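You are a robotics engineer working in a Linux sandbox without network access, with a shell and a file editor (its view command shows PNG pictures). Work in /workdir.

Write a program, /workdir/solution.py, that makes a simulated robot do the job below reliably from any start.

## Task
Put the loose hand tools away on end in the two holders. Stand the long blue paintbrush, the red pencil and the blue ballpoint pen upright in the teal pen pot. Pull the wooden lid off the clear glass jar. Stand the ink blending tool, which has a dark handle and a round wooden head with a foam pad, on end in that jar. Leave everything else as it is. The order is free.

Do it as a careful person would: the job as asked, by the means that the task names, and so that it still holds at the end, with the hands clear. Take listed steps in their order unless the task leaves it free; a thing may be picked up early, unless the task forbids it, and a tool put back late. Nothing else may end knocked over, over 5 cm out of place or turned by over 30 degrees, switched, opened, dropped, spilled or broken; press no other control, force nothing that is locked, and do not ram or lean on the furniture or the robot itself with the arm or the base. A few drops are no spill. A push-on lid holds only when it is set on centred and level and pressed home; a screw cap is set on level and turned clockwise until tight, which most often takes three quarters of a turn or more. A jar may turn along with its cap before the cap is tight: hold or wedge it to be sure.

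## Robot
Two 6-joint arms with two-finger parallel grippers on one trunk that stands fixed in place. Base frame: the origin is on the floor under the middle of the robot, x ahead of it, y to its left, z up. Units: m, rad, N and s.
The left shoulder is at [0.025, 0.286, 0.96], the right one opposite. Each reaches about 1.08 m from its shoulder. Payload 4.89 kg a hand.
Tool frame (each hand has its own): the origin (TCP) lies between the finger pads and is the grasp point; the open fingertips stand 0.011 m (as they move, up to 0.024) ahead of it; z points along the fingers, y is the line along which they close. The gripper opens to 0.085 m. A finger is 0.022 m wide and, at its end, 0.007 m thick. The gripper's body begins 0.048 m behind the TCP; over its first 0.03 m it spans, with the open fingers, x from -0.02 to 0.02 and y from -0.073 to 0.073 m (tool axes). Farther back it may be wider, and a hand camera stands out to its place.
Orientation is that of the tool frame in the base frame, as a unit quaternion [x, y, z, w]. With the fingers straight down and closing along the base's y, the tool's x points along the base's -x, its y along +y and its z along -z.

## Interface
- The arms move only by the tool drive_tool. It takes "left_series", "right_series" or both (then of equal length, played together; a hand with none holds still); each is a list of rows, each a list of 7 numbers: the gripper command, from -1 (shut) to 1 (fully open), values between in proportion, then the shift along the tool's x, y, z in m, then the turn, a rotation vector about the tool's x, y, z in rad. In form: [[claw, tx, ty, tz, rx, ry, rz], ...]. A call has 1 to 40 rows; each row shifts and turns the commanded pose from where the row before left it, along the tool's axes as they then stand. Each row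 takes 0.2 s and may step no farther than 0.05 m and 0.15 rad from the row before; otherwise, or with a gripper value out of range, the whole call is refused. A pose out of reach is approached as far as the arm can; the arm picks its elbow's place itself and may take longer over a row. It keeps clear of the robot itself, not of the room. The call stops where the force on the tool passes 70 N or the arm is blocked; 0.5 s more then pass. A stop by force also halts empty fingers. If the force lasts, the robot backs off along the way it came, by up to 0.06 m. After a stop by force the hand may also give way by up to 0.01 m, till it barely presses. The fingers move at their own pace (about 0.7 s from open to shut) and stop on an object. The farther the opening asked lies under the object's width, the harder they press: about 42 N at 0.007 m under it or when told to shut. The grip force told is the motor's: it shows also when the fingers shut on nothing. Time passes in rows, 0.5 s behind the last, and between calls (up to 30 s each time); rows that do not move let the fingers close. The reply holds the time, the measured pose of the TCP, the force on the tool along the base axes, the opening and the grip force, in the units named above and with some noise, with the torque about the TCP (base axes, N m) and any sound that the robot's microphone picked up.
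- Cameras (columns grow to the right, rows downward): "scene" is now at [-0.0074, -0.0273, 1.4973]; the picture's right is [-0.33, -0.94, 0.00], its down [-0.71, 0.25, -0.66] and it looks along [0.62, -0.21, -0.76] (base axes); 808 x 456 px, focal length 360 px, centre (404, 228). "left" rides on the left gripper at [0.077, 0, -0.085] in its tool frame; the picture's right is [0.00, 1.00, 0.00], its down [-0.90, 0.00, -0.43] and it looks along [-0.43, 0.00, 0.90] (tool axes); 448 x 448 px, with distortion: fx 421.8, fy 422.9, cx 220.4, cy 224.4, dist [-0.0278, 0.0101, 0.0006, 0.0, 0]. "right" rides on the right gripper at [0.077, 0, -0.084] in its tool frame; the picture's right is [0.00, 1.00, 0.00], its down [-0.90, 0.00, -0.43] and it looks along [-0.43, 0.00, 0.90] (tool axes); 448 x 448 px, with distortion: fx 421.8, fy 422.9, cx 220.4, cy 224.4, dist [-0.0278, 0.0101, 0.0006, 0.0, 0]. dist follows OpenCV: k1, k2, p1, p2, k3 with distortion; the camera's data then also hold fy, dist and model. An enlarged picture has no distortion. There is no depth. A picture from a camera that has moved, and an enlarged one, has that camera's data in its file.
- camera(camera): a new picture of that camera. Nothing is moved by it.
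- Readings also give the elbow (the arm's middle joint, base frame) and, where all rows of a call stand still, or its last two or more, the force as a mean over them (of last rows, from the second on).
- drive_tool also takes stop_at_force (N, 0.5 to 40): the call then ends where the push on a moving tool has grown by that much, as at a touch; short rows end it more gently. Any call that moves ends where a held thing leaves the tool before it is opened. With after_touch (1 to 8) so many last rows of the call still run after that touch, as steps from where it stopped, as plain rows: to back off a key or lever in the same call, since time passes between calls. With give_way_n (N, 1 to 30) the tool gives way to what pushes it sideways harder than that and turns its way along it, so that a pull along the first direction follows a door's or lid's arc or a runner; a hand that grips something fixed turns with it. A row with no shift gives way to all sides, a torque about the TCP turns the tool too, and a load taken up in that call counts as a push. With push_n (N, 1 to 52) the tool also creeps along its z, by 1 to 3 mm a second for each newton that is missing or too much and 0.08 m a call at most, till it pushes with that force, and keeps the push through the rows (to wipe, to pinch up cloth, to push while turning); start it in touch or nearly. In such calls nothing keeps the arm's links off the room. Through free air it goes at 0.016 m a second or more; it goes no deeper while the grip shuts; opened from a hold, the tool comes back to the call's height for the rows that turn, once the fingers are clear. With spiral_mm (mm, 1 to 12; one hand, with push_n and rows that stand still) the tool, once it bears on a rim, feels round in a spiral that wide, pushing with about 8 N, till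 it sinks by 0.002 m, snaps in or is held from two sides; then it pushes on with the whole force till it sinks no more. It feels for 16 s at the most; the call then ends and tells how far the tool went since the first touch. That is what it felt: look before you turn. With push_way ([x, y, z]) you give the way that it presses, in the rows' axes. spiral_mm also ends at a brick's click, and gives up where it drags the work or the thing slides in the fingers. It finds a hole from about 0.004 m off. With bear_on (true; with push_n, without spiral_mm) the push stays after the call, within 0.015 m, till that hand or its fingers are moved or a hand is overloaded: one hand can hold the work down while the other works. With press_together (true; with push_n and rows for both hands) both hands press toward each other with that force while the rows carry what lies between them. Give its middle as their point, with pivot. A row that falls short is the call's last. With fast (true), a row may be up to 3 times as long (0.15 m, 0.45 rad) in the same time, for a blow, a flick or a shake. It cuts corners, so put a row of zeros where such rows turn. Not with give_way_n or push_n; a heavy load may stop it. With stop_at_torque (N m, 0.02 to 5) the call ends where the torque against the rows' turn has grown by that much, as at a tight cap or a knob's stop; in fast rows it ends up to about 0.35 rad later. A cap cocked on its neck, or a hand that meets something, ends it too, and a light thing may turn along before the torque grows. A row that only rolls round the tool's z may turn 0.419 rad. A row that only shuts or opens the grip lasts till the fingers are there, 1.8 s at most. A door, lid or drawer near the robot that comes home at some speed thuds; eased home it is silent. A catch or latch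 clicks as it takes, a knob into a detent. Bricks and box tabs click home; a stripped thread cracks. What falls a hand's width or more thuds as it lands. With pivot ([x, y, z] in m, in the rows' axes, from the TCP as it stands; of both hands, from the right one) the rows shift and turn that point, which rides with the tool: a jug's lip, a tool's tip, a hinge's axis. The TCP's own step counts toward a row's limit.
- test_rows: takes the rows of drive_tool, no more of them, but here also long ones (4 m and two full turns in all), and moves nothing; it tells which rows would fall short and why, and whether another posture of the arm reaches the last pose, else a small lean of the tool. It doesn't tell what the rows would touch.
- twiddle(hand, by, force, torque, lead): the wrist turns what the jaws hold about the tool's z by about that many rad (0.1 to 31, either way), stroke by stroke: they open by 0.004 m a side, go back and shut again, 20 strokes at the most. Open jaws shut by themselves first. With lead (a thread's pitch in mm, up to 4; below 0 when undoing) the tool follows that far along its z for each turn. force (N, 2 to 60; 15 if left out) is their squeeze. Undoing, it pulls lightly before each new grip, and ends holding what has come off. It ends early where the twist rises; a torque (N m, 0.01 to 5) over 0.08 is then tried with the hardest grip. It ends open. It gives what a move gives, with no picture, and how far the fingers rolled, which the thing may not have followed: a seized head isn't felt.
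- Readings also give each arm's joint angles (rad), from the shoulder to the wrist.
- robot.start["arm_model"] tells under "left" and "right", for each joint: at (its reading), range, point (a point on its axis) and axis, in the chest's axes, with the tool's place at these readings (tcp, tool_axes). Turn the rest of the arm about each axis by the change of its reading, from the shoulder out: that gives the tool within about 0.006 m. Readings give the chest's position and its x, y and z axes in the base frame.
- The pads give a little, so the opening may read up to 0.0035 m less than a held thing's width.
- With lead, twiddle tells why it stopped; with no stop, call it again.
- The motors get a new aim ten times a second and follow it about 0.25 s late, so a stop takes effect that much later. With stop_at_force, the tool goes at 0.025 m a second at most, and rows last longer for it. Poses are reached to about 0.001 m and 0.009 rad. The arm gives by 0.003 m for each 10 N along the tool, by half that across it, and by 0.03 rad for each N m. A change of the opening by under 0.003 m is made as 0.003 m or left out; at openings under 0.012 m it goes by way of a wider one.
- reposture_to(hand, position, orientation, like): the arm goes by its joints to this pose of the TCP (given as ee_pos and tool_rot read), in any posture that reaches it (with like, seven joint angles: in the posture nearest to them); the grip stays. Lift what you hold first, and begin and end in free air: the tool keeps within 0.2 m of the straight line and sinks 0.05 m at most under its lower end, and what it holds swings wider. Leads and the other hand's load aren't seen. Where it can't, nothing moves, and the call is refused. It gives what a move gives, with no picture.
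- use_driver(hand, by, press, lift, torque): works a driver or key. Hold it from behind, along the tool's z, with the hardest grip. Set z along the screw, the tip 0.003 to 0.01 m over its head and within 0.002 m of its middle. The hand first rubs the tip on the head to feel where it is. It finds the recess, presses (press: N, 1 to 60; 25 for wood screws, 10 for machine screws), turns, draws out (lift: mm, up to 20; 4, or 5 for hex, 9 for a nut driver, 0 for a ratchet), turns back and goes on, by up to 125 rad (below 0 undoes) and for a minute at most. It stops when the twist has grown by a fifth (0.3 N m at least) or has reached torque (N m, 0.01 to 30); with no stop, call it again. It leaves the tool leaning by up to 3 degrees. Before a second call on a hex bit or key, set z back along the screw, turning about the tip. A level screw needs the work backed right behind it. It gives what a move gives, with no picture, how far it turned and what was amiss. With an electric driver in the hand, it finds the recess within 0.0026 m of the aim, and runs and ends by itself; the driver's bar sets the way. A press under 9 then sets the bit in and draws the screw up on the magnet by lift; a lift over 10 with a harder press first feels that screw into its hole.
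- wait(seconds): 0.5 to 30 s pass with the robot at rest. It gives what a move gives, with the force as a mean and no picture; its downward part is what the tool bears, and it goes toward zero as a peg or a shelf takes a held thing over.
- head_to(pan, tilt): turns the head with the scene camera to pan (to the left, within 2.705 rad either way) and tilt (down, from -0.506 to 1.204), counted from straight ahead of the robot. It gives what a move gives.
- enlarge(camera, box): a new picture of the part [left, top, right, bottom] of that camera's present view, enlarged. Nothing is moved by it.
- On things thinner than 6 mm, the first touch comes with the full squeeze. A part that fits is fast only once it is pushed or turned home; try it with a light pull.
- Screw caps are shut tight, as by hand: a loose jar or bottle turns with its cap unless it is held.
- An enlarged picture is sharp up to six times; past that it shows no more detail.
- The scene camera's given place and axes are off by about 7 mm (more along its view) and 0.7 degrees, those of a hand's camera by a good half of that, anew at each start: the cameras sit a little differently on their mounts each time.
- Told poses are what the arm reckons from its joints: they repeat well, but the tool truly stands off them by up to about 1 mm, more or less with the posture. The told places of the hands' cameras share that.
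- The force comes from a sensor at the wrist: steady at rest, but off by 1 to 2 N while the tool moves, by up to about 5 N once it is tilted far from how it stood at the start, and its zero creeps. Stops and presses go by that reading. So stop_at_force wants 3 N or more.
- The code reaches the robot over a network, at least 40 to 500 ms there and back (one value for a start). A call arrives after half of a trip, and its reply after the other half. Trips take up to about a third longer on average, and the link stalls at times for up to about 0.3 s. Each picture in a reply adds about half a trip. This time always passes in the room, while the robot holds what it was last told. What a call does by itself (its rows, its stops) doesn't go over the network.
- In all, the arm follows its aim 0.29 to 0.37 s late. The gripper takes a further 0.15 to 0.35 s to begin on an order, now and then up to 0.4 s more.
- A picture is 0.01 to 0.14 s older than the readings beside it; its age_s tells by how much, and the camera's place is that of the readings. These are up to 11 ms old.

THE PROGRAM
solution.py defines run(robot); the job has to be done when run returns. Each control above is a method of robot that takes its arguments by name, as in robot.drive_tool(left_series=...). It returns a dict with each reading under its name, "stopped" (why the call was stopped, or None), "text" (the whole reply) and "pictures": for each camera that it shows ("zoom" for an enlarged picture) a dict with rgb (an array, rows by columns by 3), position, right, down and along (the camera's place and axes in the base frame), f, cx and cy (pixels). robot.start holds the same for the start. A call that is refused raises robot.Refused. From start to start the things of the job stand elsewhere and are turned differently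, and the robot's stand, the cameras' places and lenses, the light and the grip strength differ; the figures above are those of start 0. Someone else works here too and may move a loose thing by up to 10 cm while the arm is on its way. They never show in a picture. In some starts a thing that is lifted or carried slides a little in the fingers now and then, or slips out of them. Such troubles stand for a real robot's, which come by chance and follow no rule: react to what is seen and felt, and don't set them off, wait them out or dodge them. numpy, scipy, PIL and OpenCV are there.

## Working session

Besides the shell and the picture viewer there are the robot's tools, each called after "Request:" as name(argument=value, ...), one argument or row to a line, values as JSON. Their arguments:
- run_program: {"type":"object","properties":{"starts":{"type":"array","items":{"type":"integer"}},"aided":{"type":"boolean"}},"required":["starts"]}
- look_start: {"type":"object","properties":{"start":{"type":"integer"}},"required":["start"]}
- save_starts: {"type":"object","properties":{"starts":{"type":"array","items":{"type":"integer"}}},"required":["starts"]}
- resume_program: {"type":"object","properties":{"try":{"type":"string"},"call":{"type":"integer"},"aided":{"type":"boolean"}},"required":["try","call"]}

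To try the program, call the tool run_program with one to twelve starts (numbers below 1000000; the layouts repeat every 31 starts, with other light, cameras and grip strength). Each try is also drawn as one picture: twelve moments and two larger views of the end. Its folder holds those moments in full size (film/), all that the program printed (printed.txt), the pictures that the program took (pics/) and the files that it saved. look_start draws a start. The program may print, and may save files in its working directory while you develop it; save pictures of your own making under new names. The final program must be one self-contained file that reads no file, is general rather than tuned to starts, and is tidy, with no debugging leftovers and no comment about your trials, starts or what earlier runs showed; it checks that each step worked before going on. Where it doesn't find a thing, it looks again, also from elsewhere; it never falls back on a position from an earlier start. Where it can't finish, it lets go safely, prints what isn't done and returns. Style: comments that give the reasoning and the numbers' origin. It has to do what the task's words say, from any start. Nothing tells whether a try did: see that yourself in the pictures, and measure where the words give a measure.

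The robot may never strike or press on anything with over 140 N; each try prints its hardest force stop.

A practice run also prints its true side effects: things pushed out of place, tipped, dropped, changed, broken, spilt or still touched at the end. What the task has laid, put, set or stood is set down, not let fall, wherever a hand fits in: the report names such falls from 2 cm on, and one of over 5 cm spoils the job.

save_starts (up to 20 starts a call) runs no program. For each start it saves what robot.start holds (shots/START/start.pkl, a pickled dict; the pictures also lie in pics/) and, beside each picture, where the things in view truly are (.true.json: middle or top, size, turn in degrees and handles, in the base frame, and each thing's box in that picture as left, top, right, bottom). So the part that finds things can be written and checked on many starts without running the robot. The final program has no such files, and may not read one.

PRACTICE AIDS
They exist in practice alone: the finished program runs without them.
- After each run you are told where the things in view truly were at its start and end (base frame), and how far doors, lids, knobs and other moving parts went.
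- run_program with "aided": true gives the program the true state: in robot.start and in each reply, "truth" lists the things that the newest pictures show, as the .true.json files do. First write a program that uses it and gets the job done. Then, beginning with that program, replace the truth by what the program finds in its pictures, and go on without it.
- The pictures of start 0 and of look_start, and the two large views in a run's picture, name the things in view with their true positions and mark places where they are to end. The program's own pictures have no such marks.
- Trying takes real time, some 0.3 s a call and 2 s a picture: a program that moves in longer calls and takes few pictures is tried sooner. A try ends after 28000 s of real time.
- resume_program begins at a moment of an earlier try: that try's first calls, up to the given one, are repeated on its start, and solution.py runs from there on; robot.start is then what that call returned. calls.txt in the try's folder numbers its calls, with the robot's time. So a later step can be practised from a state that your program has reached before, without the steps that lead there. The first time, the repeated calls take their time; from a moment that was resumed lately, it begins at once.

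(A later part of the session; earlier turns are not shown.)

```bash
        """Like fit_can; for the jar it also notes whether the lid is on."""
        if name == "jar" and self.lid_pulled and "lid" not in self.room.cans:
            self.lid_pulled = self.fit_can(pictures, "closed jar", self.room.cans["jar"].centre, 0.015) is None
        closed = name == "jar" and not self.lid_pulled
        centre = self.fit_can(pictures, "closed jar" if closed else name, near, reach)
        if centre is not None:
            self.room.put_can(name, centre, closed)
        return centre

    def spot_tools(self, pictures, near, reach):
        """The lines of the tools that are loose within reach of a point, by name.

        Three of them are blue. The surest fit goes first and claims its pixels.
        """
        def claim(tool, line):
            for picture in pictures:
                picture.erase(tool, line)

        def best_fit(tool):
            finders = [find_lying] + [find_standing] * (tool.holder == "jar")
            return max((find(picture, tool, near - reach, near + reach) for picture in pictures for find in finders),
                       key=lambda entry: entry[1])

        placed = self.room.inside("pot") + self.room.inside("jar")
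        for name in placed:
            claim(*self.room.tools[name])
        fits, found = {tool: best_fit(tool) for tool in TOOLS if tool.name not in placed}, {}
        while fits:
            tool = max(fits, key=lambda tool: fits[tool][1])
            line, score = fits.pop(tool)
            if score < LEAST_TOOL_FIT:
                break
            found[tool.name] = line
            claim(tool, line)
            for other, (other_line, _) in fits.items():
                if other_line is not None and flat_distance(other.middle(other_line), tool.middle(line)) < 0.15:
                    fits[other] = best_fit(other)
        return found

    def spot(self, picture, name, near, reach):
        """Find a thing within reach of a point and enter it in the room. Returns its middle, or None."""
        if name not in TOOL_NAMED:
            return None if self.spot_can([picture], name, near, reach) is None else self.middle(name)
        line = self.spot_tools([picture], near, reach).get(name)
        if line is None:
            return None
        self.room.tools[name] = TOOL_NAMED[name], line
        return self.middle(name)

    def middle(self, name):
        if name in self.room.tools:
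            tool, line = self.room.tools[name]
            return tool.middle(line)
        if name in self.room.cans:
            return self.room.cans[name].centre + 0.75 * self.room.cans[name].height * UP
        return None

    # ----- From the head

    def measure_strip(self, picture):
        """Find the table's front edge, which is brighter than the floor, and where its bare wood ends."""
        grid = table_grid((0.47, -0.4), (1.1, 0.1), 0.002)
        light = np.median(picture.sample(picture.light[None], 0, grid), 1)
        first = int(np.argmax((light[4:] - light[:-4])[:130])) + 2
        # The rise begins at the lower edge of the table's front face, which is seen 0.022 m nearer.
        self.room.edge = grid[first, 0, 0] + 0.022
        covered = np.mean(picture.sample(picture.wood[None], 0, grid), 1) < 0.4
        covered[:first + 60] = False
        self.room.back = grid[np.argmax(covered) if covered.any() else -1, 0, 0] - 0.015

    def survey(self):
        """Look the whole table over. The arms have to be parked."""
        tiles = [self.zoom(corners(TABLE_MIDDLE + [0, side * 0.38, 0], 0.3, 0.0)) for side in (-1, 0, 1)]
        self.measure_strip(tiles[1])
        for name in ("pot", "jar", "lid"):
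            known = self.room.cans.get(name)
            if name == "lid" and not self.lid_pulled:
                continue
            if known is None or self.spot_can(tiles, name, known.centre, 0.02) is None:
                self.spot_can(tiles, name, TABLE_MIDDLE, TABLE_REACH)
            elif flat_distance(self.room.cans[name].centre, known.centre) < 0.012:
                self.room.put_can(name, known.centre, name == "jar" and not self.lid_pulled)    # measured better
        for name, line in self.spot_tools(tiles, TABLE_MIDDLE, TABLE_REACH).items():
            self.room.tools[name] = TOOL_NAMED[name], line

    def align(self):
        """Calibrate both hands' cameras on the pot, and the head's against them."""
        before = self.room.cans.get("pot")
        for hand in HANDS:
            if hand not in self.mount:
                self.inspect("pot", [hand])
                self.rig.park(hand)
        centre = self.room.cans["pot"].centre
        after = self.fit_can([self.zoom(corners(centre, 0.2, 0.1))], "pot", centre, 0.06)
        if after is None or before is None or flat_distance(after, before.centre) > 0.01:
            self.mount.popitem()
            raise Trouble("the pot did not stay in its place")
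        self.head_shift = centre - after
        self.room.cans = {"pot": self.room.cans["pot"]}

    # ----- From the hands

    def aim(self, hands, points, distances, slants, ignore=(), extra=None):
        """Bring one of these hands to where its camera shows the points. Returns which, or None."""
        options = [(*self.planner.viewpoint(hand, points, distances, slants, ignore, extra), hand) for hand in hands]
        _, pose, hand = min(options, key=lambda option: option[0])
        if pose is None:
            return None
        if OTHER[hand] in hands:
            self.rig.park(OTHER[hand])
        self.rig.asked[hand] = FULL_OPENING
        self.rig.travel(hand, pose)
        return hand

    def calibrate(self, hand, name):
        """Measure the thing before a hand's camera, and with it the error in that camera's place.

        When the hand rolls round the thing, this error turns with it while the thing stays.
        """
        def look():
            picture = self.snap(hand)
            point = self.spot(picture, name, self.middle(name), 0.04 + 0.1 * (name in TOOL_NAMED))
            if point is None:
                raise Trouble(f"the {name} is not where it was")
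            ray, axes = point - picture.position, self.rig.pose(hand)[:3, :2]
            return point[:2], (axes - np.outer(ray / ray[2], axes[2]))[:2]      # how a shift would move it

        first, _ = look()
        start = self.rig.pose(hand)
        for roll in (3.1, -3.1, 2.6, -2.6, 2.1, -2.1, 1.6, -1.6, 1.1, -1.1):
            path = turned(start, np.linspace(0, roll, 40)[:, None] * start[:3, 2], self.middle(name))
            q, gap = self.rig.assess(hand, path)
            if gap.min() > 0.01 and np.abs(np.diff(q, axis=0)).max() < 0.5:
                break
        else:
            return
        if self.rig.follow(hand, path):
            raise Trouble(f"the {hand} arm was stopped")
        rolled, rolled_effect = look()
        self.rig.follow(hand, path[::-1])
        last, effect = look()
        change = np.linalg.solve(effect - rolled_effect, rolled - last)
        mount = self.mount.get(hand, np.zeros(3)) + [*change, 0]
        # The place is told to be off by about 0.004 m; four times that is a mistake in seeing.
        if np.linalg.norm(last - first) > 0.003 or np.linalg.norm(mount) > 0.016:
            raise Trouble(f"the looks at the {name} disagree")
        self.mount[hand] = mount
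        shift = np.append(effect @ change, 0)
        if name in TOOL_NAMED:
            tool, line = self.room.tools[name]
            self.room.tools[name] = tool, Line(line.foot + shift, line.axis)
        else:
            self.room.put_can(name, self.room.cans[name].centre + shift, name == "jar" and not self.lid_pulled)

    def inspect(self, name, hands=HANDS):
        """Measure a thing from close by. If it is not where it was, search the table for it."""
        known = self.middle(name)
        sweep = list(table_grid((self.room.edge + 0.12, -0.62), (self.room.edge + 0.5, 0.5), 0.26).reshape(-1, 3))
        sweep.sort(key=lambda point: flat_distance(point, TABLE_MIDDLE if known is None else known))
        for _ in range(16):
            if known is not None:
                tool, line = self.room.tools.get(name, (None, None))
                points = tool.points(line) if tool else corners(on_table(known), 0.03, HEIGHT["pot"])
                distance = 0.16 + 0.75 * tool.length if tool else 0.27
                # A standing tool shows its colours only from the side.
                slants = (0.8, 1.0) if tool and stands(line) else (SQUINT, 0.15, 0.6, 0.85)
                hand = self.aim(hands, points, (distance, distance + 0.08), slants, [name] + self.room.inside(name))
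                near = known
            elif sweep:
                near = sweep.pop(0)
                hand = self.aim(hands, corners(near, 0.1, 0.02), (0.42, 0.5), (0.15, SQUINT, 0.6, 0.85))
            else:
                break
            close = known is not None
            known = self.spot(self.snap(hand), name, near, 0.2) if hand else None
            if close and known is not None and flat_distance(known, near) < 0.04:
                if hand not in self.mount:
                    self.calibrate(hand, name)
                return
        self.room.tools.pop(name, None)
        raise Trouble(f"the {name} was not found")

    def sides(self, hands, points, distances, ignore, extra=None):
        """Pictures of these points from the side: from the hands, each from a new direction, and the head."""
        used = []

        def cost(sights):
            repeats = sum(np.clip(1 - angle_between(sights, sight), 0, 1) for sight in used)
            return 3 * repeats + (extra(sights) if extra else 0)

        for _ in range(3):
            hand = self.aim(hands, points, distances, (0.9, 1.1, 1.3), ignore, cost)
            if hand:
                picture = self.snap(hand)
                used.append(points.mean(0) - picture.position)
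                yield picture
        yield self.zoom(np.vstack([points - 0.1, points + 0.1]))

    def watch(self, hand, tool, held):
        """Find the holder, and the tool that a hand holds over it. Returns its line in that hand's frame."""
        pose, holder = self.rig.pose(hand), self.room.cans[tool.holder]
        if tool.holder == "jar":
            pictures = [self.snap(hand)]        # the tool hangs along the fingers, in this camera's view
        else:
            # A rod swings between the pads, which shows only from the side that they close along.
            rod = tool.point(line_to_base(pose, held), np.linspace(0, tool.grip - 0.03, 8))
            points = np.vstack([rod, corners(holder.centre, 0.025, holder.height)])
            pictures = self.sides([OTHER[hand]], points, (0.42, 0.5), ["pot"] + self.room.inside("pot"),
                                  lambda sights: 3 * (1 - np.abs(sights @ pose[:3, 1])))
        for picture in pictures:
            if self.spot_can([picture], tool.holder, holder.centre, 0.12) is None:
                continue
            if tool.holder == "pot" and flat_distance(self.room.cans["pot"].centre, holder.centre) < 0.008:
                self.room.put_can("pot", holder.centre)         # it was measured better from above
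            for name in self.room.inside(tool.holder):
                picture.erase(*self.room.tools[name])
            seen, score = find_held(picture, tool, pose, held)
            if score >= LEAST_PART_FIT:
                return seen
        raise Trouble(f"the {tool.name} and the {tool.holder} were not both seen")

    def check_holder(self, holder, hands=HANDS):
        """See that the tools entered as standing in a holder do, and strike out those that do not."""
        doubted = sorted(self.room.inside(holder), key=lambda name: -TOOL_NAMED[name].length)
        if not doubted:
            return
        centre = self.room.cans[holder].centre
        points = np.vstack([corners(centre, 0.025, HEIGHT[holder])]
                           + [tool.points(line) for tool, line in map(self.room.tools.get, doubted)])
        for picture in self.sides(hands, points, (0.34, 0.42), [holder] + doubted):
            for name in sorted(self.room.inside(holder), key=lambda name: -TOOL_NAMED[name].length):
                tool, expected = self.room.tools[name]
                line, score = find_upright(picture, tool, centre, expected)
                if score >= LEAST_PART_FIT:
                    picture.erase(tool, line)
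                    if name in doubted:
                        self.room.tools[name] = tool, line
                        doubted.remove(name)
            if not doubted:
                return
        for name in doubted:
            del self.room.tools[name]
        raise Trouble(f"the {' and the '.join(doubted)} was not seen in the {holder}")


EOF
cat > src/70_job.py <<'EOF'
# ---------------------------------------------------------------------------------------------
# The job.
# ---------------------------------------------------------------------------------------------

class Job:
    """Surveys the table, does the next step that is still open, and so on until none is left."""

    MOST_TRIES = 7          # of one step
    DIRECT_COST = 2.2       # a direct grip that costs more is weighed against putting the tool down on the way

    def __init__(self, robot):
        self.room = Room()
        self.rig = Rig(robot, self.room)
        self.planner = Planner(self.rig)
        self.eyes = Eyes(self.rig, self.planner)
        self.held = {}              # by hand: the tool in it and its line in the hand's frame
        self.jar_home = None        # where the jar stood, as long as it has been carried off
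        self.checked = False        # whether both holders were looked at since the last step

    # ----- Small moves

    def set_down(self, hand, pose, window):
        """Lower the hand until it touches, which has to be within a window round this pose."""
        touched = self.rig.feel(hand, shifted(pose, -window * UP), 2 * window)
        early = self.rig.pose(hand)[2, 3] - pose[2, 3]
        if not touched or early > window:
            raise Trouble(f"the {hand} hand met {'something too soon' if touched else 'nothing'} on its way down")

    def expect_grip(self, hand, width, what):
        """The pads give by up to 0.0035 m, and a tapered thing is gripped a little off its place."""
        if abs(self.rig.width(hand) - width) > min(0.006, 0.7 * width):
            raise Trouble(f"the {what} is not in the {hand} hand")

    def release(self, hand, opening):
        self.rig.grip(hand, opening)
        self.rig.load[hand] = EMPTY
        self.held.pop(hand, None)

    def hold(self, hand, tool, held):
        self.held[hand] = tool, held
        self.rig.load[hand] = tool.spheres(held)

    # ----- The jar

    def enclose(self, hand, pose, run):
        """Slide the open fingers over the jar along their length, and grip.

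        They clear it by only 0.0025 m a side. If one touches, the hand tries a little to the side.
        """
        for aside in (0, 0.002, -0.002, 0.004, -0.004):
            goal = shifted(pose, aside * pose[:3, 1])
            self.rig.glide(hand, backed(goal, run))
            if not self.rig.feel(hand, goal, run):
                self.rig.grip(hand, 0)
                self.expect_grip(hand, 2 * CAN_RADIUS, "jar")
                return
            self.rig.glide(hand, backed(goal, run))
        raise Trouble(f"the {hand} hand did not get round the jar")

    def take_jar(self, hand, grip):
        """Grip the jar or its lid from above. Returns the wrist's force from before."""
        planned = self.room.cans["jar"].centre
        self.rig.asked[hand] = FULL_OPENING
        self.rig.travel(hand, backed(grip, 0.085))
        self.eyes.calibrate(hand, "jar")
        shift = self.room.cans["jar"].centre - planned
        if np.linalg.norm(shift) > 0.015:
            raise Trouble("the jar has moved")
        empty = self.rig.force(hand)
        self.enclose(hand, shifted(grip, shift), 0.032 if self.room.jar_is_open() else 0.023)
        return empty

    def carry_jar(self, hand, way):
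        """Carry the gripped jar low along a way and stand it at its end."""
        start, can = self.rig.pose(hand), self.room.cans["jar"]
        stations = [shifted(start, point - can.centre + LIFT * UP) for point in [can.centre, *way[1:]]]
        try:
            self.rig.glide(hand, stations[0], 0.1)
            path = np.concatenate([straight(a, b) for a, b in zip(stations, stations[1:])])
            if self.rig.follow(hand, path, 0.35):
                raise Trouble("carrying the jar was stopped")
            self.set_down(hand, shifted(stations[-1], -LIFT * UP), LIFT - 0.002)
            self.expect_grip(hand, 2 * CAN_RADIUS, "jar")
        finally:
            self.room.put_can("jar", can.centre + self.rig.pose(hand)[:3, 3] - start[:3, 3], can.bore < 0)

    def open_jar(self):
        rig, room = self.rig, self.room
        self.eyes.inspect("jar")
        self.park()
        if room.jar_is_open():
            return
        plan = self.planner.opening()
        if plan is None:
            raise Trouble("the hands cannot both get at the jar")
        top, side = plan.top_hand, OTHER[plan.top_hand]
        empty = self.take_jar(top, plan.grip)
        if len(plan.way) > 1:
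            if self.jar_home is None:
                self.jar_home = room.cans["jar"].centre
            self.carry_jar(top, plan.way)
        centre = room.cans["jar"].centre
        side_grip = shifted(plan.side, centre - plan.way[-1])
        rig.asked[side] = FULL_OPENING
        rig.travel(side, backed(side_grip, SIDE_RUN))
        self.enclose(side, side_grip, 0.045)

        grip = rig.pose(top)
        self.eyes.lid_pulled = True
        rig.glide(top, shifted(grip, PULL * UP), 0.08)
        self.expect_grip(top, 2 * CAN_RADIUS, "lid")
        self.release(side, FULL_OPENING)
        rig.glide(side, backed(rig.pose(side), SIDE_RUN))
        # The lid weighs 0.5 N, and 3.3 N with the jar hanging from it.
        if empty[2] - rig.force(top)[2] > 1.9:
            raise Trouble("the lid did not come off")
        room.put_can("jar", centre)
        rig.park(side)
        self.lay_lid(top, grip, plan.way)

    def lay_lid(self, hand, grip, way):
        """`grip` is the pose in which the hand held the lid on the jar. The jar's way back stays free."""
        rig, centre = self.rig, self.room.cans["jar"].centre
        middle = centre + (HEIGHT["closed jar"] - HEIGHT["lid"] / 2) * UP
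        ring = to_local(grip, middle + (CAN_RADIUS - HEIGHT["lid"] / 2) * heading(circle(8)))
        rig.load[hand] = np.column_stack([ring, np.full(len(ring), HEIGHT["lid"] / 2)])
        home = [] if self.jar_home is None else [self.jar_home]
        rest = self.planner.lid_rest(hand, grip, centre, home + way + [centre])
        if rest is None:
            raise Trouble("there is no place for the lid")
        rig.travel(hand, shifted(rest, 0.06 * UP), 0.5)
        self.set_down(hand, rest, 0.012)
        self.expect_grip(hand, 2 * CAN_RADIUS, "lid")
        self.room.put_can("lid", to_base(rig.pose(hand), ring.mean(0)))
        self.release(hand, FULL_OPENING)
        rig.glide(hand, backed(rig.pose(hand), 0.05))

    def return_jar(self):
        self.eyes.inspect("jar")
        self.park()
        if flat_distance(self.room.cans["jar"].centre, self.jar_home) > 0.02:
            plan = self.planner.jar_move(self.room.cans["jar"].centre, self.jar_home)
            if plan is None:
                raise Trouble("there is no way back for the jar")
            hand, grip, way = plan
            self.take_jar(hand, grip)
            self.carry_jar(hand, way)
            self.release(hand, FULL_OPENING)
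            self.rig.glide(hand, backed(self.rig.pose(hand), 0.06))
        self.jar_home = None

    # ----- The tools

    def pick(self, grip, line):
        """Take a tool from the table and lift it. Returns its line in the hand's frame."""
        rig, hand, tool = self.rig, grip.hand, grip.tool
        opening, width = working_opening(tool, grip.along), 2 * tool.radius(grip.along)
        rig.asked[hand] = opening
        rig.travel(hand, shifted(pick_pose(grip, line), HOVER * UP))
        line, score = find_again(self.eyes.snap(hand), tool, line)
        if score < LEAST_PART_FIT:
            raise Trouble(f"the {tool.name} is not where it was")
        pose = pick_pose(grip, line)
        rig.glide(hand, shifted(pose, (HOVER - 0.01) * UP))
        if stands(line):
            if rig.feel(hand, pose, 0.005):
                raise Trouble(f"the fingers met something at the {tool.name}")
        else:
            # The table is felt for. The fingers then rise by as much as they grow in closing, and 0.001 m.
            rise = (tip_ahead(width) - tip_ahead(opening)) * np.cos(grip.tilt) + 0.001
            self.set_down(hand, shifted(pose, -rise * UP), 0.005)
            lift = rig.pose(hand)[2, 3] + rise - pose[2, 3]
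            rig.glide(hand, shifted(pose, max(lift, 0) * UP), 0.1)
        rig.grip(hand, 0)
        self.expect_grip(hand, width, tool.name)
        held = line_to_local(pose, line)
        self.hold(hand, tool, held)
        del self.room.tools[tool.name]
        rig.glide(hand, shifted(pose, HOVER * UP), 0.2)
        self.expect_grip(hand, width, tool.name)
        return held

    def lay(self, hand, pose):
        """Put the held tool on the table in this pose."""
        rig, (tool, held) = self.rig, self.held[hand]
        rig.travel(hand, shifted(pose, HOVER * UP), 0.5)
        self.set_down(hand, pose, 0.015)
        rig.glide(hand, shifted(rig.pose(hand), 0.0005 * UP), 0.1)
        self.room.tools[tool.name] = tool, line_to_base(pose, held)
        self.release(hand, rig.width(hand) + 0.024)
        rig.glide(hand, shifted(rig.pose(hand), HOVER * UP), 0.2)

    def insert(self, hand):
        """Stand the held tool in its holder."""
        rig, (tool, held) = self.rig, self.held[hand]
        width = rig.width(hand)
        plan = self.planner.insertion(hand, tool, held, rig.pose(hand))
        # The tool may slide on the way, or the holder be moved: look until a look changes little.
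        for _ in range(4):
            if not np.isfinite(plan.cost):
                raise Trouble(f"the {tool.name} cannot be brought into the {tool.holder}")
            rig.travel(hand, plan.above, 0.5)
            held = self.eyes.watch(hand, tool, held)
            self.hold(hand, tool, held)
            plan = self.planner.insertion(hand, tool, held, rig.pose(hand), plan.choice)
            if np.isfinite(plan.cost) and len(straight(rig.pose(hand), plan.above)) < 5:
                break
        else:
            raise Trouble(f"the {tool.name} did not settle over the {tool.holder}")
        rig.glide(hand, plan.above)
        try:
            self.set_down(hand, plan.down, 0.012)
            self.expect_grip(hand, width, tool.name)
        except Trouble:
            rig.line(hand, plan.above, 0.2)
            raise
        shift = (rig.pose(hand)[2, 3] - plan.down[2, 3] + 0.0005) * UP
        rig.glide(hand, shifted(plan.leaned, shift), 0.15)
        self.room.tools[tool.name] = tool, line_to_base(plan.leaned, held)
        self.release(hand, release_opening(tool))
        rig.glide(hand, shifted(plan.away, shift), 0.15)

    def put_away(self, tool):
        """Take a tool to its holder, or first to where it can be gripped for that."""
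        self.eyes.inspect(tool.name)
        self.park()
        line = self.room.tools[tool.name][1]
        cost, grip, end_line = self.planner.direct(tool, line)
        if cost > self.DIRECT_COST:
            relay = self.planner.relay(tool, line)
            if relay.cost + 0.7 < cost:
                self.pick(relay.grip, line)
                self.lay(relay.grip.hand, relay.pose)
                return
        if grip is None:
            raise Trouble(f"no hand can take the {tool.name}")
        self.pick(grip, end_line)
        self.insert(grip.hand)
        self.rig.park(grip.hand)
        self.eyes.check_holder(tool.holder)

    # ----- The whole

    def park(self):
        """Park both arms, first the one that is not in the other's way."""
        for hand in HANDS:
            try:
                self.rig.park(hand)
            except Trouble:
                self.rig.park(OTHER[hand])
                self.rig.park(hand)

    def let_go(self, hand):
        """Put down what a hand still holds, open it and draw it clear."""
        rig = self.rig
        if rig.asked[hand] == 0 and rig.width(hand) > 0.002:
            if hand in self.held:
                rig.park(OTHER[hand])
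                pose = self.planner.laying(hand, *self.held[hand])
                if pose is not None:
                    try:
                        return self.lay(hand, pose)
                    except Trouble:
                        pass
            pose = rig.pose(hand)
            rig.feel(hand, shifted(pose, (TABLE - pose[2, 3]) * UP), 0.0)
        if rig.asked[hand] == 0:
            self.release(hand, min(rig.width(hand) + 0.012, FULL_OPENING))
        return rig.draw_clear(hand)

    def check(self):
        for holder in ("jar", "pot"):
            self.eyes.check_holder(holder)
        self.checked = True

    def open_steps(self):
        """What is left to do, in the best order: a description, an action and whether it can be done now."""
        room, steps = self.room, []
        if self.eyes.head_shift is None:
            steps.append(("calibrate the cameras", self.eyes.align, True))
        if not room.jar_is_open():
            steps.append(("pull the lid off the jar", self.open_jar, True))
        if self.jar_home is not None:
            steps.append(("put the jar back in its place", self.return_jar, True))
        for tool in TOOLS:
            if tool.name not in room.inside(tool.holder):
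                ready = room.jar_is_open() if tool.holder == "jar" else "pot" in room.cans
                steps.append((f"stand the {tool.name} in the {tool.holder}",
                              functools.partial(self.put_away, tool), ready))
        if not self.checked:
            steps.append(("take a last look at the holders", self.check, not steps))
        return steps

    def work(self):
        tries, failures = Counter(), Counter()
        while failures["survey the table"] < self.MOST_TRIES:
            name = "survey the table"
            try:
                self.park()
                self.eyes.survey()
                steps = [step for step in self.open_steps() if step[2] and tries[step[0]] < self.MOST_TRIES]
                if not steps:
                    break
                # A step that keeps failing waits for the others, which may clear its way.
                name, action, _ = min(steps, key=lambda step: failures[step[0]] // 3)
                tries[name] += 1
                self.planner.whim, self.checked = 0.3 * failures[name], False
                action()
            except (Trouble, self.rig.robot.Refused) as trouble:
                print(f"Could not {name}: {trouble}")
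                failures[name] += 1
                for hand in HANDS:
                    try:
                        self.let_go(hand)
                    except (Trouble, self.rig.robot.Refused) as more:
                        print(f"Could not free the {hand} hand: {more}")
        left = [name for name, _, _ in self.open_steps()]
        print("Not done: " + "; ".join(left) if left else "The job is done.")


def run(robot):
    Job(robot).work()
EOF
python - <<'EOF'
def sub(f,a,b):
    s=open(f).read(); assert s.count(a)==1,(f,a,s.count(a)); open(f,'w').write(s.replace(a,b))
f='/workdir/src/50_plan.py'
sub(f,'"cost above down leaned away")','"cost above down leaned away choice")')
sub(f,'''    def insertion(self, hand, tool, held, near=None):
        """The cheapest way to stand a held tool in its holder."""''','''    def insertion(self, hand, tool, held, near=None, choice=None):
        """The cheapest way to stand a held tool in its holder. An earlier choice stays while it is good."""''')
sub(f,'''        best = np.argmin(cost)
        return Insertion(cost[best], above[best], down[best], leaned[best], away[best])''','''        best = choice if choice is not None and cost[choice] < cost.min() + 0.6 + self.whim else np.argmin(cost)
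        return Insertion(cost[best], above[best], down[best], leaned[best], away[best], best)''')
sub(f,'ignore=(), near=None, extra=None):','ignore=(), extra=None):')
sub(f,'self.effort(hand, poses, near) + 0.5 * slant','self.effort(hand, poses) + 0.5 * slant')
sub(f,'''`extra` adds a cost for
        the poses and the lines of sight.''','''`extra` adds a cost for
        the lines of sight.''')
sub(f,'extra(poses[usable], sight[usable])','extra(sight[usable])')
sub(f,'''        options = []
        for hand in HANDS:
            grips, cost = self.top_grips(hand, start, "jar")''','''        options = []
        for hand in HANDS:
            grips, cost = self.top_grips(hand, start, "jar" if self.room.jar_is_open() else "lid")''')
sub(f,'carrying the open jar, or None','carrying the jar, or None')
s=open(f).read()
if not s.endswith('\n\n\n'): open(f,'w').write(s.rstrip('\n')+'\n\n\n')
EOF
cat > dev/wrap.py <<'EOF'


# ======================= development wrapper (not part of the program) =======================
import pickle, sys, time, traceback
np.set_printoptions(precision=4, suppress=True, linewidth=200)
TRUE_NAME = {'paintbrush': 'art brush', 'pot': 'teal pen pot', 'jar': 'glass storage jar', 'closed jar': 'lid'}
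class Spy:
    def __init__(s, robot):
        s.r = robot; s.start = robot.start; s.Refused = robot.Refused; s.T = {}; s.log = []; s.n = 0; s.last = robot.start
        s.note(robot.start)
    def note(s, r):
        tr = r.get('truth') or []
        if isinstance(tr, dict): tr = tr.get('things', [])
        for t in tr: s.T[t['name']] = t
    def __getattr__(s, k):
        f = getattr(s.r, k)
        def g(**kw):
            s.n += 1
            r = f(**kw); s.note(r)
            if 'left_ee_pos' in r: s.last = r
            if k in ('camera', 'enlarge'):
                p = dict(list(r['pictures'].values())[0]); p['rgb'] = cv2.imencode('.jpg', p['rgb'], [cv2.IMWRITE_JPEG_QUALITY, 98, cv2.IMWRITE_JPEG_SAMPLING_FACTOR, cv2.IMWRITE_JPEG_SAMPLING_FACTOR_444])[1]
                st = [fr.name for fr in traceback.extract_stack() if fr.name in ('survey','align','inspect','calibrate','watch','check_holder','pick')]
                j = JOB[0]
                s.log.append(dict(n=s.n, tag='/'.join(st), cam=kw['camera'], pic=p, truth=dict(s.T), mount=dict(j.eyes.mount), head_shift=j.eyes.head_shift,
                                  poses={h: j.rig.pose(h) for h in HANDS}, held={h: (t.name, t not in TOOLS, tuple(l)) for h, (t, l) in j.held.items()},
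                                  tools={n: (t not in TOOLS, tuple(l)) for n, (t, l) in j.room.tools.items()}, cans={n: tuple(c) for n, c in j.room.cans.items()}))
                say('pic', len(s.log) - 1, kw['camera'], '/'.join(st))
            elif r.get('stopped') or 'heard' in r.get('text', ''):
                say('  stop', str(r.get('stopped'))[:60], [l for l in r['text'].split('\n') if 'heard' in l])
            return r
        return g
JOB = []; SPY = []; OUT = []
def say(*a):
    OUT.append('%3d %5.0f ' % (SPY[0].n, SPY[0].last.get('clock', 0)) + ' '.join(str(x) for x in a))
def true_c(name):
    t = SPY[0].T.get(TRUE_NAME.get(name, name))
    return None if t is None else np.array(t['centre'])
def err(p, name, k=2):
    c = true_c(name)
    return '' if c is None or p is None else 'err' + str(((np.asarray(p) - c)[:k] * 1000).round(1))
def hook(owner, name, after):
    f = owner[name] if isinstance(owner, dict) else getattr(owner, name)
    def g(*a, **k):
        t0 = time.process_time()
        r = f(*a, **k)
        try: after(r, time.process_time() - t0, *a, **k)
        except Exception as e: say('hook', name, repr(e))
        return r
    if isinstance(owner, dict): owner[name] = g
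    else: setattr(owner, name, g)
G = globals(); SC = []
hook(G, 'find_centre', lambda r, t, *a, **k: SC.append(round(r[1], 2)))
def _can(r, t, s, pictures, kind, near, reach):
    say('  can', kind, SC[-len(pictures):], None if r is None else r[:2], err(r, kind), 'reach', np.max(reach))
hook(Eyes, 'fit_can', _can)
def _tools(r, t, s, pictures, near, reach):
    say('  tools', ' | '.join('%s%s %s %s' % (n[:6], ' up' * stands(l), TS.get((n, l.foot.tobytes())), err(TOOL_NAMED[n].middle(l), n)) for n, l in r.items()), '%.1fs' % t)
TS = {}
def _ts(r, t, p, tool, *a, **k):
    if r[0] is not None: TS[tool.name, r[0].foot.tobytes()] = round(r[1], 2)
hook(G, 'find_lying', _ts); hook(G, 'find_standing', _ts)
hook(Eyes, 'spot_tools', _tools)
hook(G, 'find_again', lambda r, t, p, tool, line: say('  again', tool.name, round(r[1], 2), err(tool.middle(r[0]), tool.name), 'moved', ((tool.middle(r[0]) - tool.middle(line)) * 1000).round(1)))
hook(G, 'find_held', lambda r, t, p, tool, pose, e: say('  held', tool.name, round(r[1], 2), 'foot moved', ((r[0].foot - e.foot) * 1000).round(1), 'swing %.1f' % np.degrees(angle_between(r[0].axis, e.axis)), err(tool.middle(line_to_base(pose, r[0])), tool.name, 3), 'prior', err(tool.middle(line_to_base(pose, e)), tool.name, 3)))
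hook(G, 'find_upright', lambda r, t, p, tool, c, e=None: say('  upright', tool.name, round(r[1], 2), 'lean %.0f' % np.degrees(angle_between(r[0].axis, UP)), err(tool.middle(r[0]), tool.name, 3), 'prior', err(tool.middle(e), tool.name, 3) if e else ''))
hook(Eyes, 'calibrate', lambda r, t, s, hand, name: say('  calibrated', hand, s.mount.get(hand, np.zeros(3)) * 1000, name, err(s.middle(name), name)))
hook(Eyes, 'measure_strip', lambda r, t, s, p: say('  strip %.3f %.3f' % (s.room.edge, s.room.back)))
hook(Rig, 'grip', lambda r, t, s, hand, o: say('  grip', hand, '%.3f -> %.4f' % (o, r)))
hook(Rig, 'feel', lambda r, t, s, hand, goal, last: say('  feel', hand, r, 'short', ((s.pose(hand) - goal)[:3, 3] * 1000).round(1), 'last %.0f' % (last * 1000), 'F', s.force(hand).round(1)))
hook(Planner, 'direct', lambda r, t, s, tool, line: say('  direct', tool.name, '%.2f' % r[0], r[1] and (r[1].hand, r[1].tool is not tool, r[1].tilt, r[1].flip), '%.1fs' % t))
hook(Planner, 'relay', lambda r, t, s, tool, line: say('  relay', tool.name, '%.2f' % r.cost, r.grip and (r.grip.hand, r.grip.tilt, r.grip.flip, r.pose[:3, 3]), '%.1fs' % t))
hook(Planner, 'opening', lambda r, t, s: say('  opening', r and (r.top_hand, 'tilt %.2f' % angle_between(r.grip[:3, 2], -UP), [w[:2] for w in r.way]), '%.1fs' % t))
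def announce(name):
    f = getattr(Job, name)
    def g(s, *a, **k):
        say(name.upper(), *[getattr(x, 'name', x if isinstance(x, str) else '') for x in a])
        try: return f(s, *a, **k)
        except Trouble as e:
            say('TROUBLE in', name, e); raise
    setattr(Job, name, g)
for _n in ('open_jar', 'lay_lid', 'return_jar', 'put_away', 'pick', 'lay', 'insert', 'let_go', 'check'): announce(_n)
def run(robot):
    for l in (JOB, SPY, OUT): l.clear()
    spy = Spy(robot); SPY.append(spy); t0 = time.time(); c0 = time.process_time()
    job = Job(spy); JOB.append(job)
    try: job.work()
    except Exception:
        OUT.append(traceback.format_exc()); print(traceback.format_exc()[-700:])
    print('calls', spy.n, 'pics', len(spy.log), 'real %.0f cpu %.0f' % (time.time() - t0, time.process_time() - c0))
    open('trace.txt', 'w').write('\n'.join(OUT) + '\n'); pickle.dump(spy.log, open('log.pkl', 'wb'))
EOF
cat > dev/build.sh <<'EOF'
#!/bin/bash
# build.sh [dev]: solution.py from src (with the logging wrapper if "dev")
cd /workdir; cat src/*.py > solution.py; [ "$1" = dev ] && cat dev/wrap.py >> solution.py; python -c "exec(open('solution.py').read())" && wc -l solution.py
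EOF
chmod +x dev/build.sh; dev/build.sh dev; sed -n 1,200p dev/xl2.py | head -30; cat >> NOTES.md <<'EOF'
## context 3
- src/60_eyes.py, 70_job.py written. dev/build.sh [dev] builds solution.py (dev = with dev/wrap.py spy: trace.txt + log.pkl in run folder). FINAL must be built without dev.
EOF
```

```text
2002 solution.py
import pickle,time
np.set_printoptions(precision=4, suppress=True, linewidth=160)
class XX:
    def __init__(s,robot):
        s.robot=robot; s.room=Room(); s.rig=Rig(robot,s.room); s.T={}
        s.note(robot.start)
        s.room.edge=s.c('ink blending tool')[0]-0.185
        s.room.cans['pot']=(s.c('teal pen pot'),0.04,0.098); s.room.cans['jar']=(s.c('glass storage jar'),0.04,0.11)
    def note(s,r):
        for t in r.get('truth') or []: s.T[t['name']]=t
        return r
    def c(s,n): return np.array(s.T[n]['centre'])
    def say(s,h,tag=''):
        r=s.rig.reading
        print(tag,h,r[h+'_ee_pos'],'F',r[h+'_wrist_force'],'Fo',r[OTHER[h]+'_wrist_force'],'w',r[h+'_grip_width'],r[h+'_grasp_force'],'t',r['clock'],r['stopped'],[l for l in r['text'].split('\n') if 'sound' in l or 'hear' in l])
    def cam(s,h,name):
        r=s.note(s.robot.camera(camera=h)); pickle.dump((r,s.rig.reading),open(name+'.pkl','wb')); return r
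    def zoom(s,p,name,half=0.15,show=()):
        cam=s.scene
        d=p-cam['position'];z=d@cam['along'];u=cam['cx']+cam['f']*(d@cam['right'])/z;v=cam['cy']+cam['f']*(d@cam['down'])/z
        k=cam['f']*half/z
        box=[int(max(u-k*1.77,0)),int(max(v-k,0)),int(min(u+k*1.77,808)),int(min(v+k,456))]
        r=s.note(s.robot.enlarge(camera='scene',box=box)); pickle.dump((r,s.rig.reading),open(name+'.pkl','wb'))
        for n in show: print('   true',n,{k:v for k,v in s.T[n].items() if k in('centre','yaw','tilt','foot_top_z')})
    def head(s,pan=-0.1,tilt=0.8):
        s.rig.reading=s.robot.head_to(pan=pan,tilt=tilt); s.scene=s.robot.camera(camera='scene')['pictures']['scene']
    def park(s,h):
        sd=1 if h=='left' else -1
        s.rig.travel(h,downward(np.array([0.53,sd*0.49,1.1]),sd*0.4))
```

Request:
run_program(
  starts=[0],
  aided=true,
)

```text
start 0: the program ran to its end; ended at 1645 s after 575 calls; force stops 0; side effects: none; picture: runs/010_start0/film.png
truly, at the start (base frame, m): art brush middle [0.757, 0.169, 0.765], turned 50.0 degrees; teal pen pot middle [0.813, -0.047, 0.809], turned 179.0 degrees; pencil middle [0.659, -0.019, 0.764], turned 116.0 degrees; pen middle [0.683, -0.549, 0.765], turned -156.0 degrees; glass storage jar middle [0.718, -0.233, 0.807], turned -22.0 degrees; ink blending tool middle [0.744, 0.31, 0.775], turned -90.0 degrees; lid middle [0.718, -0.233, 0.857], turned -22.0 degrees
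truly, at the end (base frame, m): art brush middle [0.841, -0.057, 0.857], turned -13.0 degrees; teal pen pot middle [0.813, -0.046, 0.809], turned 179.0 degrees; pencil middle [0.809, 0.277, 0.764], turned 36.0 degrees; pen middle [0.821, -0.041, 0.823], turned -88.0 degrees; glass storage jar middle [0.718, -0.232, 0.807], turned -22.0 degrees; ink blending tool middle [0.661, 0.161, 0.8], turned -110.0 degrees; lid middle [0.604, -0.327, 0.773], turned -22.0 degrees
truly, parts that move: bottom page margin turns from -150 (shut) to 150 (open) degrees: 0 at the start, 0 to 0 on the way, 0 at the end; lower page margin turns from -150 (shut) to 150 (open) degrees: -0 at the start, -0 to -0 on the way, -0 at the end; embossing folder lid turns from 0 (shut) to 78 (open) degrees: -0 at the start, -0 to -0 on the way, -0 at the end; press bed slides from 0 (shut) to 165 (open) mm: 0 at the start, 0 to 0 on the way, 0 at the end; press crank turns from 0 (shut) to 360 (open) degrees: 0 at the start, 0 to 0 on the way, 0 at the end; steel roller turns from 0 (shut) to 360 (open) degrees: 0 at the start, 0 to 0 on the way, 0 at the end; punch lever turns from 0 (shut) to 15 (open) degrees: -0 at the start, -0 to -0 on the way, -0 at the end; punch catch drawer slides from 0 (shut) to 100 (open) mm: 0 at the start, 0 to 0 on the way, 0 at the end
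Could not stand the ink blending tool in the jar: the ink blending tool was not found
Could not stand the ink blending tool in the jar: the ink blending tool was not found
Could not stand the ink blending tool in the jar: the ink blending tool was not found
Could not stand the pen in the pot: the right arm was stopped: stopped in row 9 (right hand): the held thing left the tool; the commanded pose is now the measured one
Could not stand the pen in the pot: the pen is not where it was
Could not stand the pen in the pot: the right arm was stopped: stopped in row 6 (right hand): the held thing left the tool; the commanded pose is now the measured one
Could not stand the pencil in the pot: the left hand met nothing on its way down
Could not stand the pencil in the pot: the left hand met nothing on its way down
Could not stand the pencil in the pot: the left hand met nothing on its way down
Could not stand the ink blending tool in the jar: the ink blending tool was not found
Could not stand the ink blending tool in the jar: the ink blending tool was not found
Could not stand the ink blending tool in the jar: the ink blending tool was not found
Could not stand the pencil in the pot: the left arm was stopped: stopped in row 13 (left hand): the held thing left the tool; the commanded pose is now the measured one
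Could not stand the pencil in the pot: the left arm was stopped: stopped in row 13 (left hand): the held thing left the tool; the commanded pose is now the measured one
Could not stand the pencil in the pot: the right hand met something too soon on its way down
Could not stand the pencil in the pot: the left hand met something too soon on its way down
Not done: stand the ink blending tool in the jar; stand the pencil in the pot; take a last look at the holders
calls 575 pics 194 real 2516 cpu 390
```

```bash
cd /workdir && sed -n 1,135p runs/010_start0/trace.txt | cut -c1-190
```

```text
  4     6 pic 0 scene survey
  5     6 pic 1 scene survey
  6     6 pic 2 scene survey
  7     6 pic 3 scene survey
  7     6   strip 0.578 0.829
  7     6   can pot [0.17, 0.58, 0.57] [ 0.7806 -0.0391] err[-32.4   7.9] reach 0.68
  7     6   can closed jar [0.69, 0.71, 0.21] [ 0.6976 -0.2211] err[-20.4  11.9] reach 0.68
  7     6   tools pencil 0.97 err[-24.6  10.3] | paintb 0.9 err[-26.    3.5] | ink bl 0.89 err[-23.9   1.1] | pen 0.76 err[-25.1  19.9] 9.6s
  9    27 pic 4 left align/inspect
  9    27   can pot [0.61] [ 0.8144 -0.0523] err[ 1.4 -5.3] reach 0.2
 10    27 pic 5 left align/inspect/calibrate
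 10    27   can pot [0.61] [ 0.8144 -0.0522] err[ 1.4 -5.2] reach 0.04
 12    33 pic 6 left align/inspect/calibrate
 12    33   can pot [0.49] [ 0.8022 -0.0724] err[-10.8 -25.4] reach 0.04
 14    40 pic 7 left align/inspect/calibrate
 14    40   can pot [0.62] [ 0.8145 -0.0522] err[ 1.5 -5.2] reach 0.04
 14    40   calibrated left [9.154  3.4367 0.    ] pot err[ -3.4 -13. ]
 17    48 pic 8 right align/inspect
 17    48   can pot [0.66] [ 0.8094 -0.0445] err[-3.6  2.5] reach 0.2
 18    48 pic 9 right align/inspect/calibrate
 18    48   can pot [0.64] [ 0.8091 -0.0447] err[-3.9  2.3] reach 0.04
 20    54 pic 10 right align/inspect/calibrate
 20    54   can pot [0.5] [ 0.8169 -0.0215] err[ 3.9 25.5] reach 0.04
 22    60 pic 11 right align/inspect/calibrate
 22    60   can pot [0.66] [ 0.8093 -0.0447] err[-3.7  2.3] reach 0.04
 22    60   calibrated right [8.5977 6.3093 0.    ] pot err[ 0.2 12.1]
 24    64 pic 12 scene align
 24    64   can pot [0.56] [ 0.7801 -0.0387] err[-32.9   8.3] reach 0.06
 25    64 pic 13 scene survey
 26    64 pic 14 scene survey
 27    64 pic 15 scene survey
 27    64   strip 0.526 0.861
 27    64   can pot [0.0, 0.58, 0.57] [ 0.8132 -0.0355] err[ 0.2 11.5] reach 0.02
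 27    64   can closed jar [0.68, 0.7, 0.22] [ 0.7307 -0.2173] err[12.7 15.7] reach 0.68
 27    64   tools pencil 0.97 err[ 8.8 13.2] | paintb 0.91 err[5.9 5.8] | ink bl 0.89 err[9.3 5.2] | pen 0.77 err[ 7.8 23.4] 9.4s
 27    64 OPEN_JAR
 29    82 pic 16 right inspect
 29    82   can closed jar [0.97] [ 0.712  -0.2258] err[-6.   7.2] reach 0.2
 30    85   opening ('left', 'tilt 0.25', [array([ 0.712 , -0.2258])]) 0.7s
 32    90 pic 17 left calibrate
 32    90   can closed jar [0.66] [ 0.7159 -0.2269] err[-2.1  6.1] reach 0.04
 34    96 pic 18 left calibrate
 34    96   can closed jar [0.86] [ 0.7226 -0.2433] err[  4.6 -10.3] reach 0.04
 36   102 pic 19 left calibrate
 36   102   can closed jar [0.66] [ 0.7161 -0.2269] err[-1.9  6.1] reach 0.04
 36   102   calibrated left [0.8288 2.3357 0.    ] jar err[ 2.  -2.8]
 38   110   feel left False short [0.5 0.8 0.5] last 23 F [-0.3  0.7  0. ]
 39   113   grip left 0.000 -> 0.0792
 43   128   feel right False short [ 0.2 -0.8  0.4] last 45 F [ 1.7 -0.4  1.4]
 44   130   grip right 0.000 -> 0.0801
 45   134   stop None ['heard: pop']
 46   135   grip right 0.085 -> 0.0850
 48   141 LAY_LID left  
 51   152   stop stopped in row 18 (left hand): the force on the tool changed []
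 51   152   feel left True short [-0.5  0.3 11.8] last 24 F [-0.2  0.9  0.6]
 52   153   grip left 0.085 -> 0.0850
 55   161 pic 20 scene survey
 56   161 pic 21 scene survey
 57   161 pic 22 scene survey
 57   161   strip 0.612 0.861
 57   161   can pot [0.0, 0.58, 0.58] [ 0.8134 -0.0349] err[ 0.4 12.1] reach 0.02
 57   161   can jar [0.44, 0.45, 0.0] [ 0.7206 -0.2159] err[ 2.6 16.1] reach 0.02
 57   161   can lid [0.74, 0.74, 0.0] [ 0.6189 -0.3105] err[14.9 16.5] reach 0.02
 57   161   tools pencil 0.97 err[ 8.8 13.1] | paintb 0.91 err[5.9 5.8] | pen 0.76 err[ 7.9 24.2] | ink bl up 0.69 err[-171.2  -90.7] 7.8s
 57   161 PUT_AWAY ink blending tool
 59   176 pic 23 left inspect
 59   176   tools pencil 0.96 err[-2.4 -5.3] 1.3s
 61   180 pic 24 left inspect
 61   180   tools ink bl 0.89 err[-2.2 -4.5] | paintb 0.87 err[-2.8 -4.6] | pencil 0.82 err[-2.3 -0.7] 2.9s
 63   187 pic 25 left inspect
 63   187   tools ink bl 0.98 err[-1.1 -2.7] | paintb 0.59 err[-4.  -1.8] 3.2s
 64   193   direct ink blending tool inf None 0.0s
 64   193   relay ink blending tool 1.21 ('left', 0.5, 1, array([0.648 , 0.1681, 0.8316])) 1.5s
 64   193 PICK  
 66   198 pic 26 left pick
 66   198   again ink blending tool 0.82 err[-1.2  1.3] moved [-0.2  4.   0. ]
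 69   205   stop stopped in row 10 (left hand): the force on the tool changed []
 69   205   feel left True short [-0.8  0.3  5.1] last 10 F [-0.4 -1.3  0.6]
 71   208   grip left 0.000 -> 0.0237
 72   210 LAY left 
 75   225   stop stopped in row 19 (left hand): the force on the tool changed []
 75   225   feel left True short [-0.3 -0.1 14.2] last 30 F [ 0.8  3.  -0.4]
 77   228   grip left 0.048 -> 0.0480
 80   234 pic 27 scene survey
 81   234 pic 28 scene survey
 82   234 pic 29 scene survey
 82   234   strip 0.612 0.861
 82   234   can pot [0.0, 0.57, 0.58] [ 0.8134 -0.0353] err[ 0.4 11.7] reach 0.02
 82   234   can jar [0.46, 0.46, 0.0] [ 0.721  -0.2159] err[ 3.  16.1] reach 0.02
 82   234   can lid [0.73, 0.75, 0.0] [ 0.6199 -0.3108] err[15.9 16.2] reach 0.02
 82   234   tools pencil 0.97 err[ 8.5 14.1] | paintb 0.91 err[5.8 6.1] | pen 0.76 err[ 8.  23.9] 8.3s
 82   234 PUT_AWAY ink blending tool
 84   250 pic 30 left inspect
 84   250   tools paintb 0.92 err[-9.1 -3.2] 1.7s
 86   256 pic 31 left inspect
 86   256   tools pencil 0.94 err[ 0.5 -1.4] | paintb 0.86 err[-1.1 -6.3] | ink bl up 0.56 err[ -5.9 -18.3] 2.0s
 88   261 pic 32 left inspect
 88   261   tools paintb 0.9 err[-2.3 -3.2] 2.1s
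 90   267 pic 33 left inspect
 90   267   tools  0.2s
 93   275 pic 34 right inspect
 93   275   tools pencil 0.99 err[-9.4 -7.6] 2.0s
 96   285 pic 35 left inspect
 96   285   tools  1.5s
 98   289 pic 36 left inspect
 98   289   tools  0.7s
100   294 pic 37 left inspect
100   294   tools ink bl up 0.61 err[427. -72.] 2.4s
102   299 pic 38 left inspect
102   299   tools  1.4s
105   308 pic 39 right inspect
105   308   tools pen 0.92 err[-4.3  5.9] 1.5s
107   313 pic 40 right inspect
107   313   tools  1.3s
109   318 pic 41 right inspect
109   318   tools pen 0.96 err[9.1 5.1] 1.0s
111   321 pic 42 right inspect
111   321   tools pen 0.64 err[415.3 119.2] 1.5s
111   321 TROUBLE in put_away the ink blending tool was not found
111   321 LET_GO left
112   326 LET_GO right
116   336 pic 43 scene survey
117   336 pic 44 scene survey
118   336 pic 45 scene survey
118   336   strip 0.612 0.861
118   336   can pot [0.0, 0.58, 0.57] [ 0.8137 -0.035 ] err[ 0.7 12. ] reach 0.02
118   336   can jar [0.47, 0.45, 0.0] [ 0.7201 -0.2157] err[ 2.1 16.3] reach 0.02
118   336   can lid [0.75, 0.75, 0.0] [ 0.6186 -0.3103] err[14.6 16.7] reach 0.02
118   336   tools pencil 0.97 err[ 8.7 13.1] | paintb 0.91 err[5.8 5.8] | pen 0.77 err[ 7.8 23.3] 6.3s
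118   336 PUT_AWAY ink blending tool
120   348 pic 46 right inspect
120   348   tools pencil 0.99 err[-9.5 -7.3] | paintb 0.85 err[-11.9 -13.6] 2.6s
122   353 pic 47 right inspect
122   353   tools  1.6s
124   358 pic 48 right inspect
```

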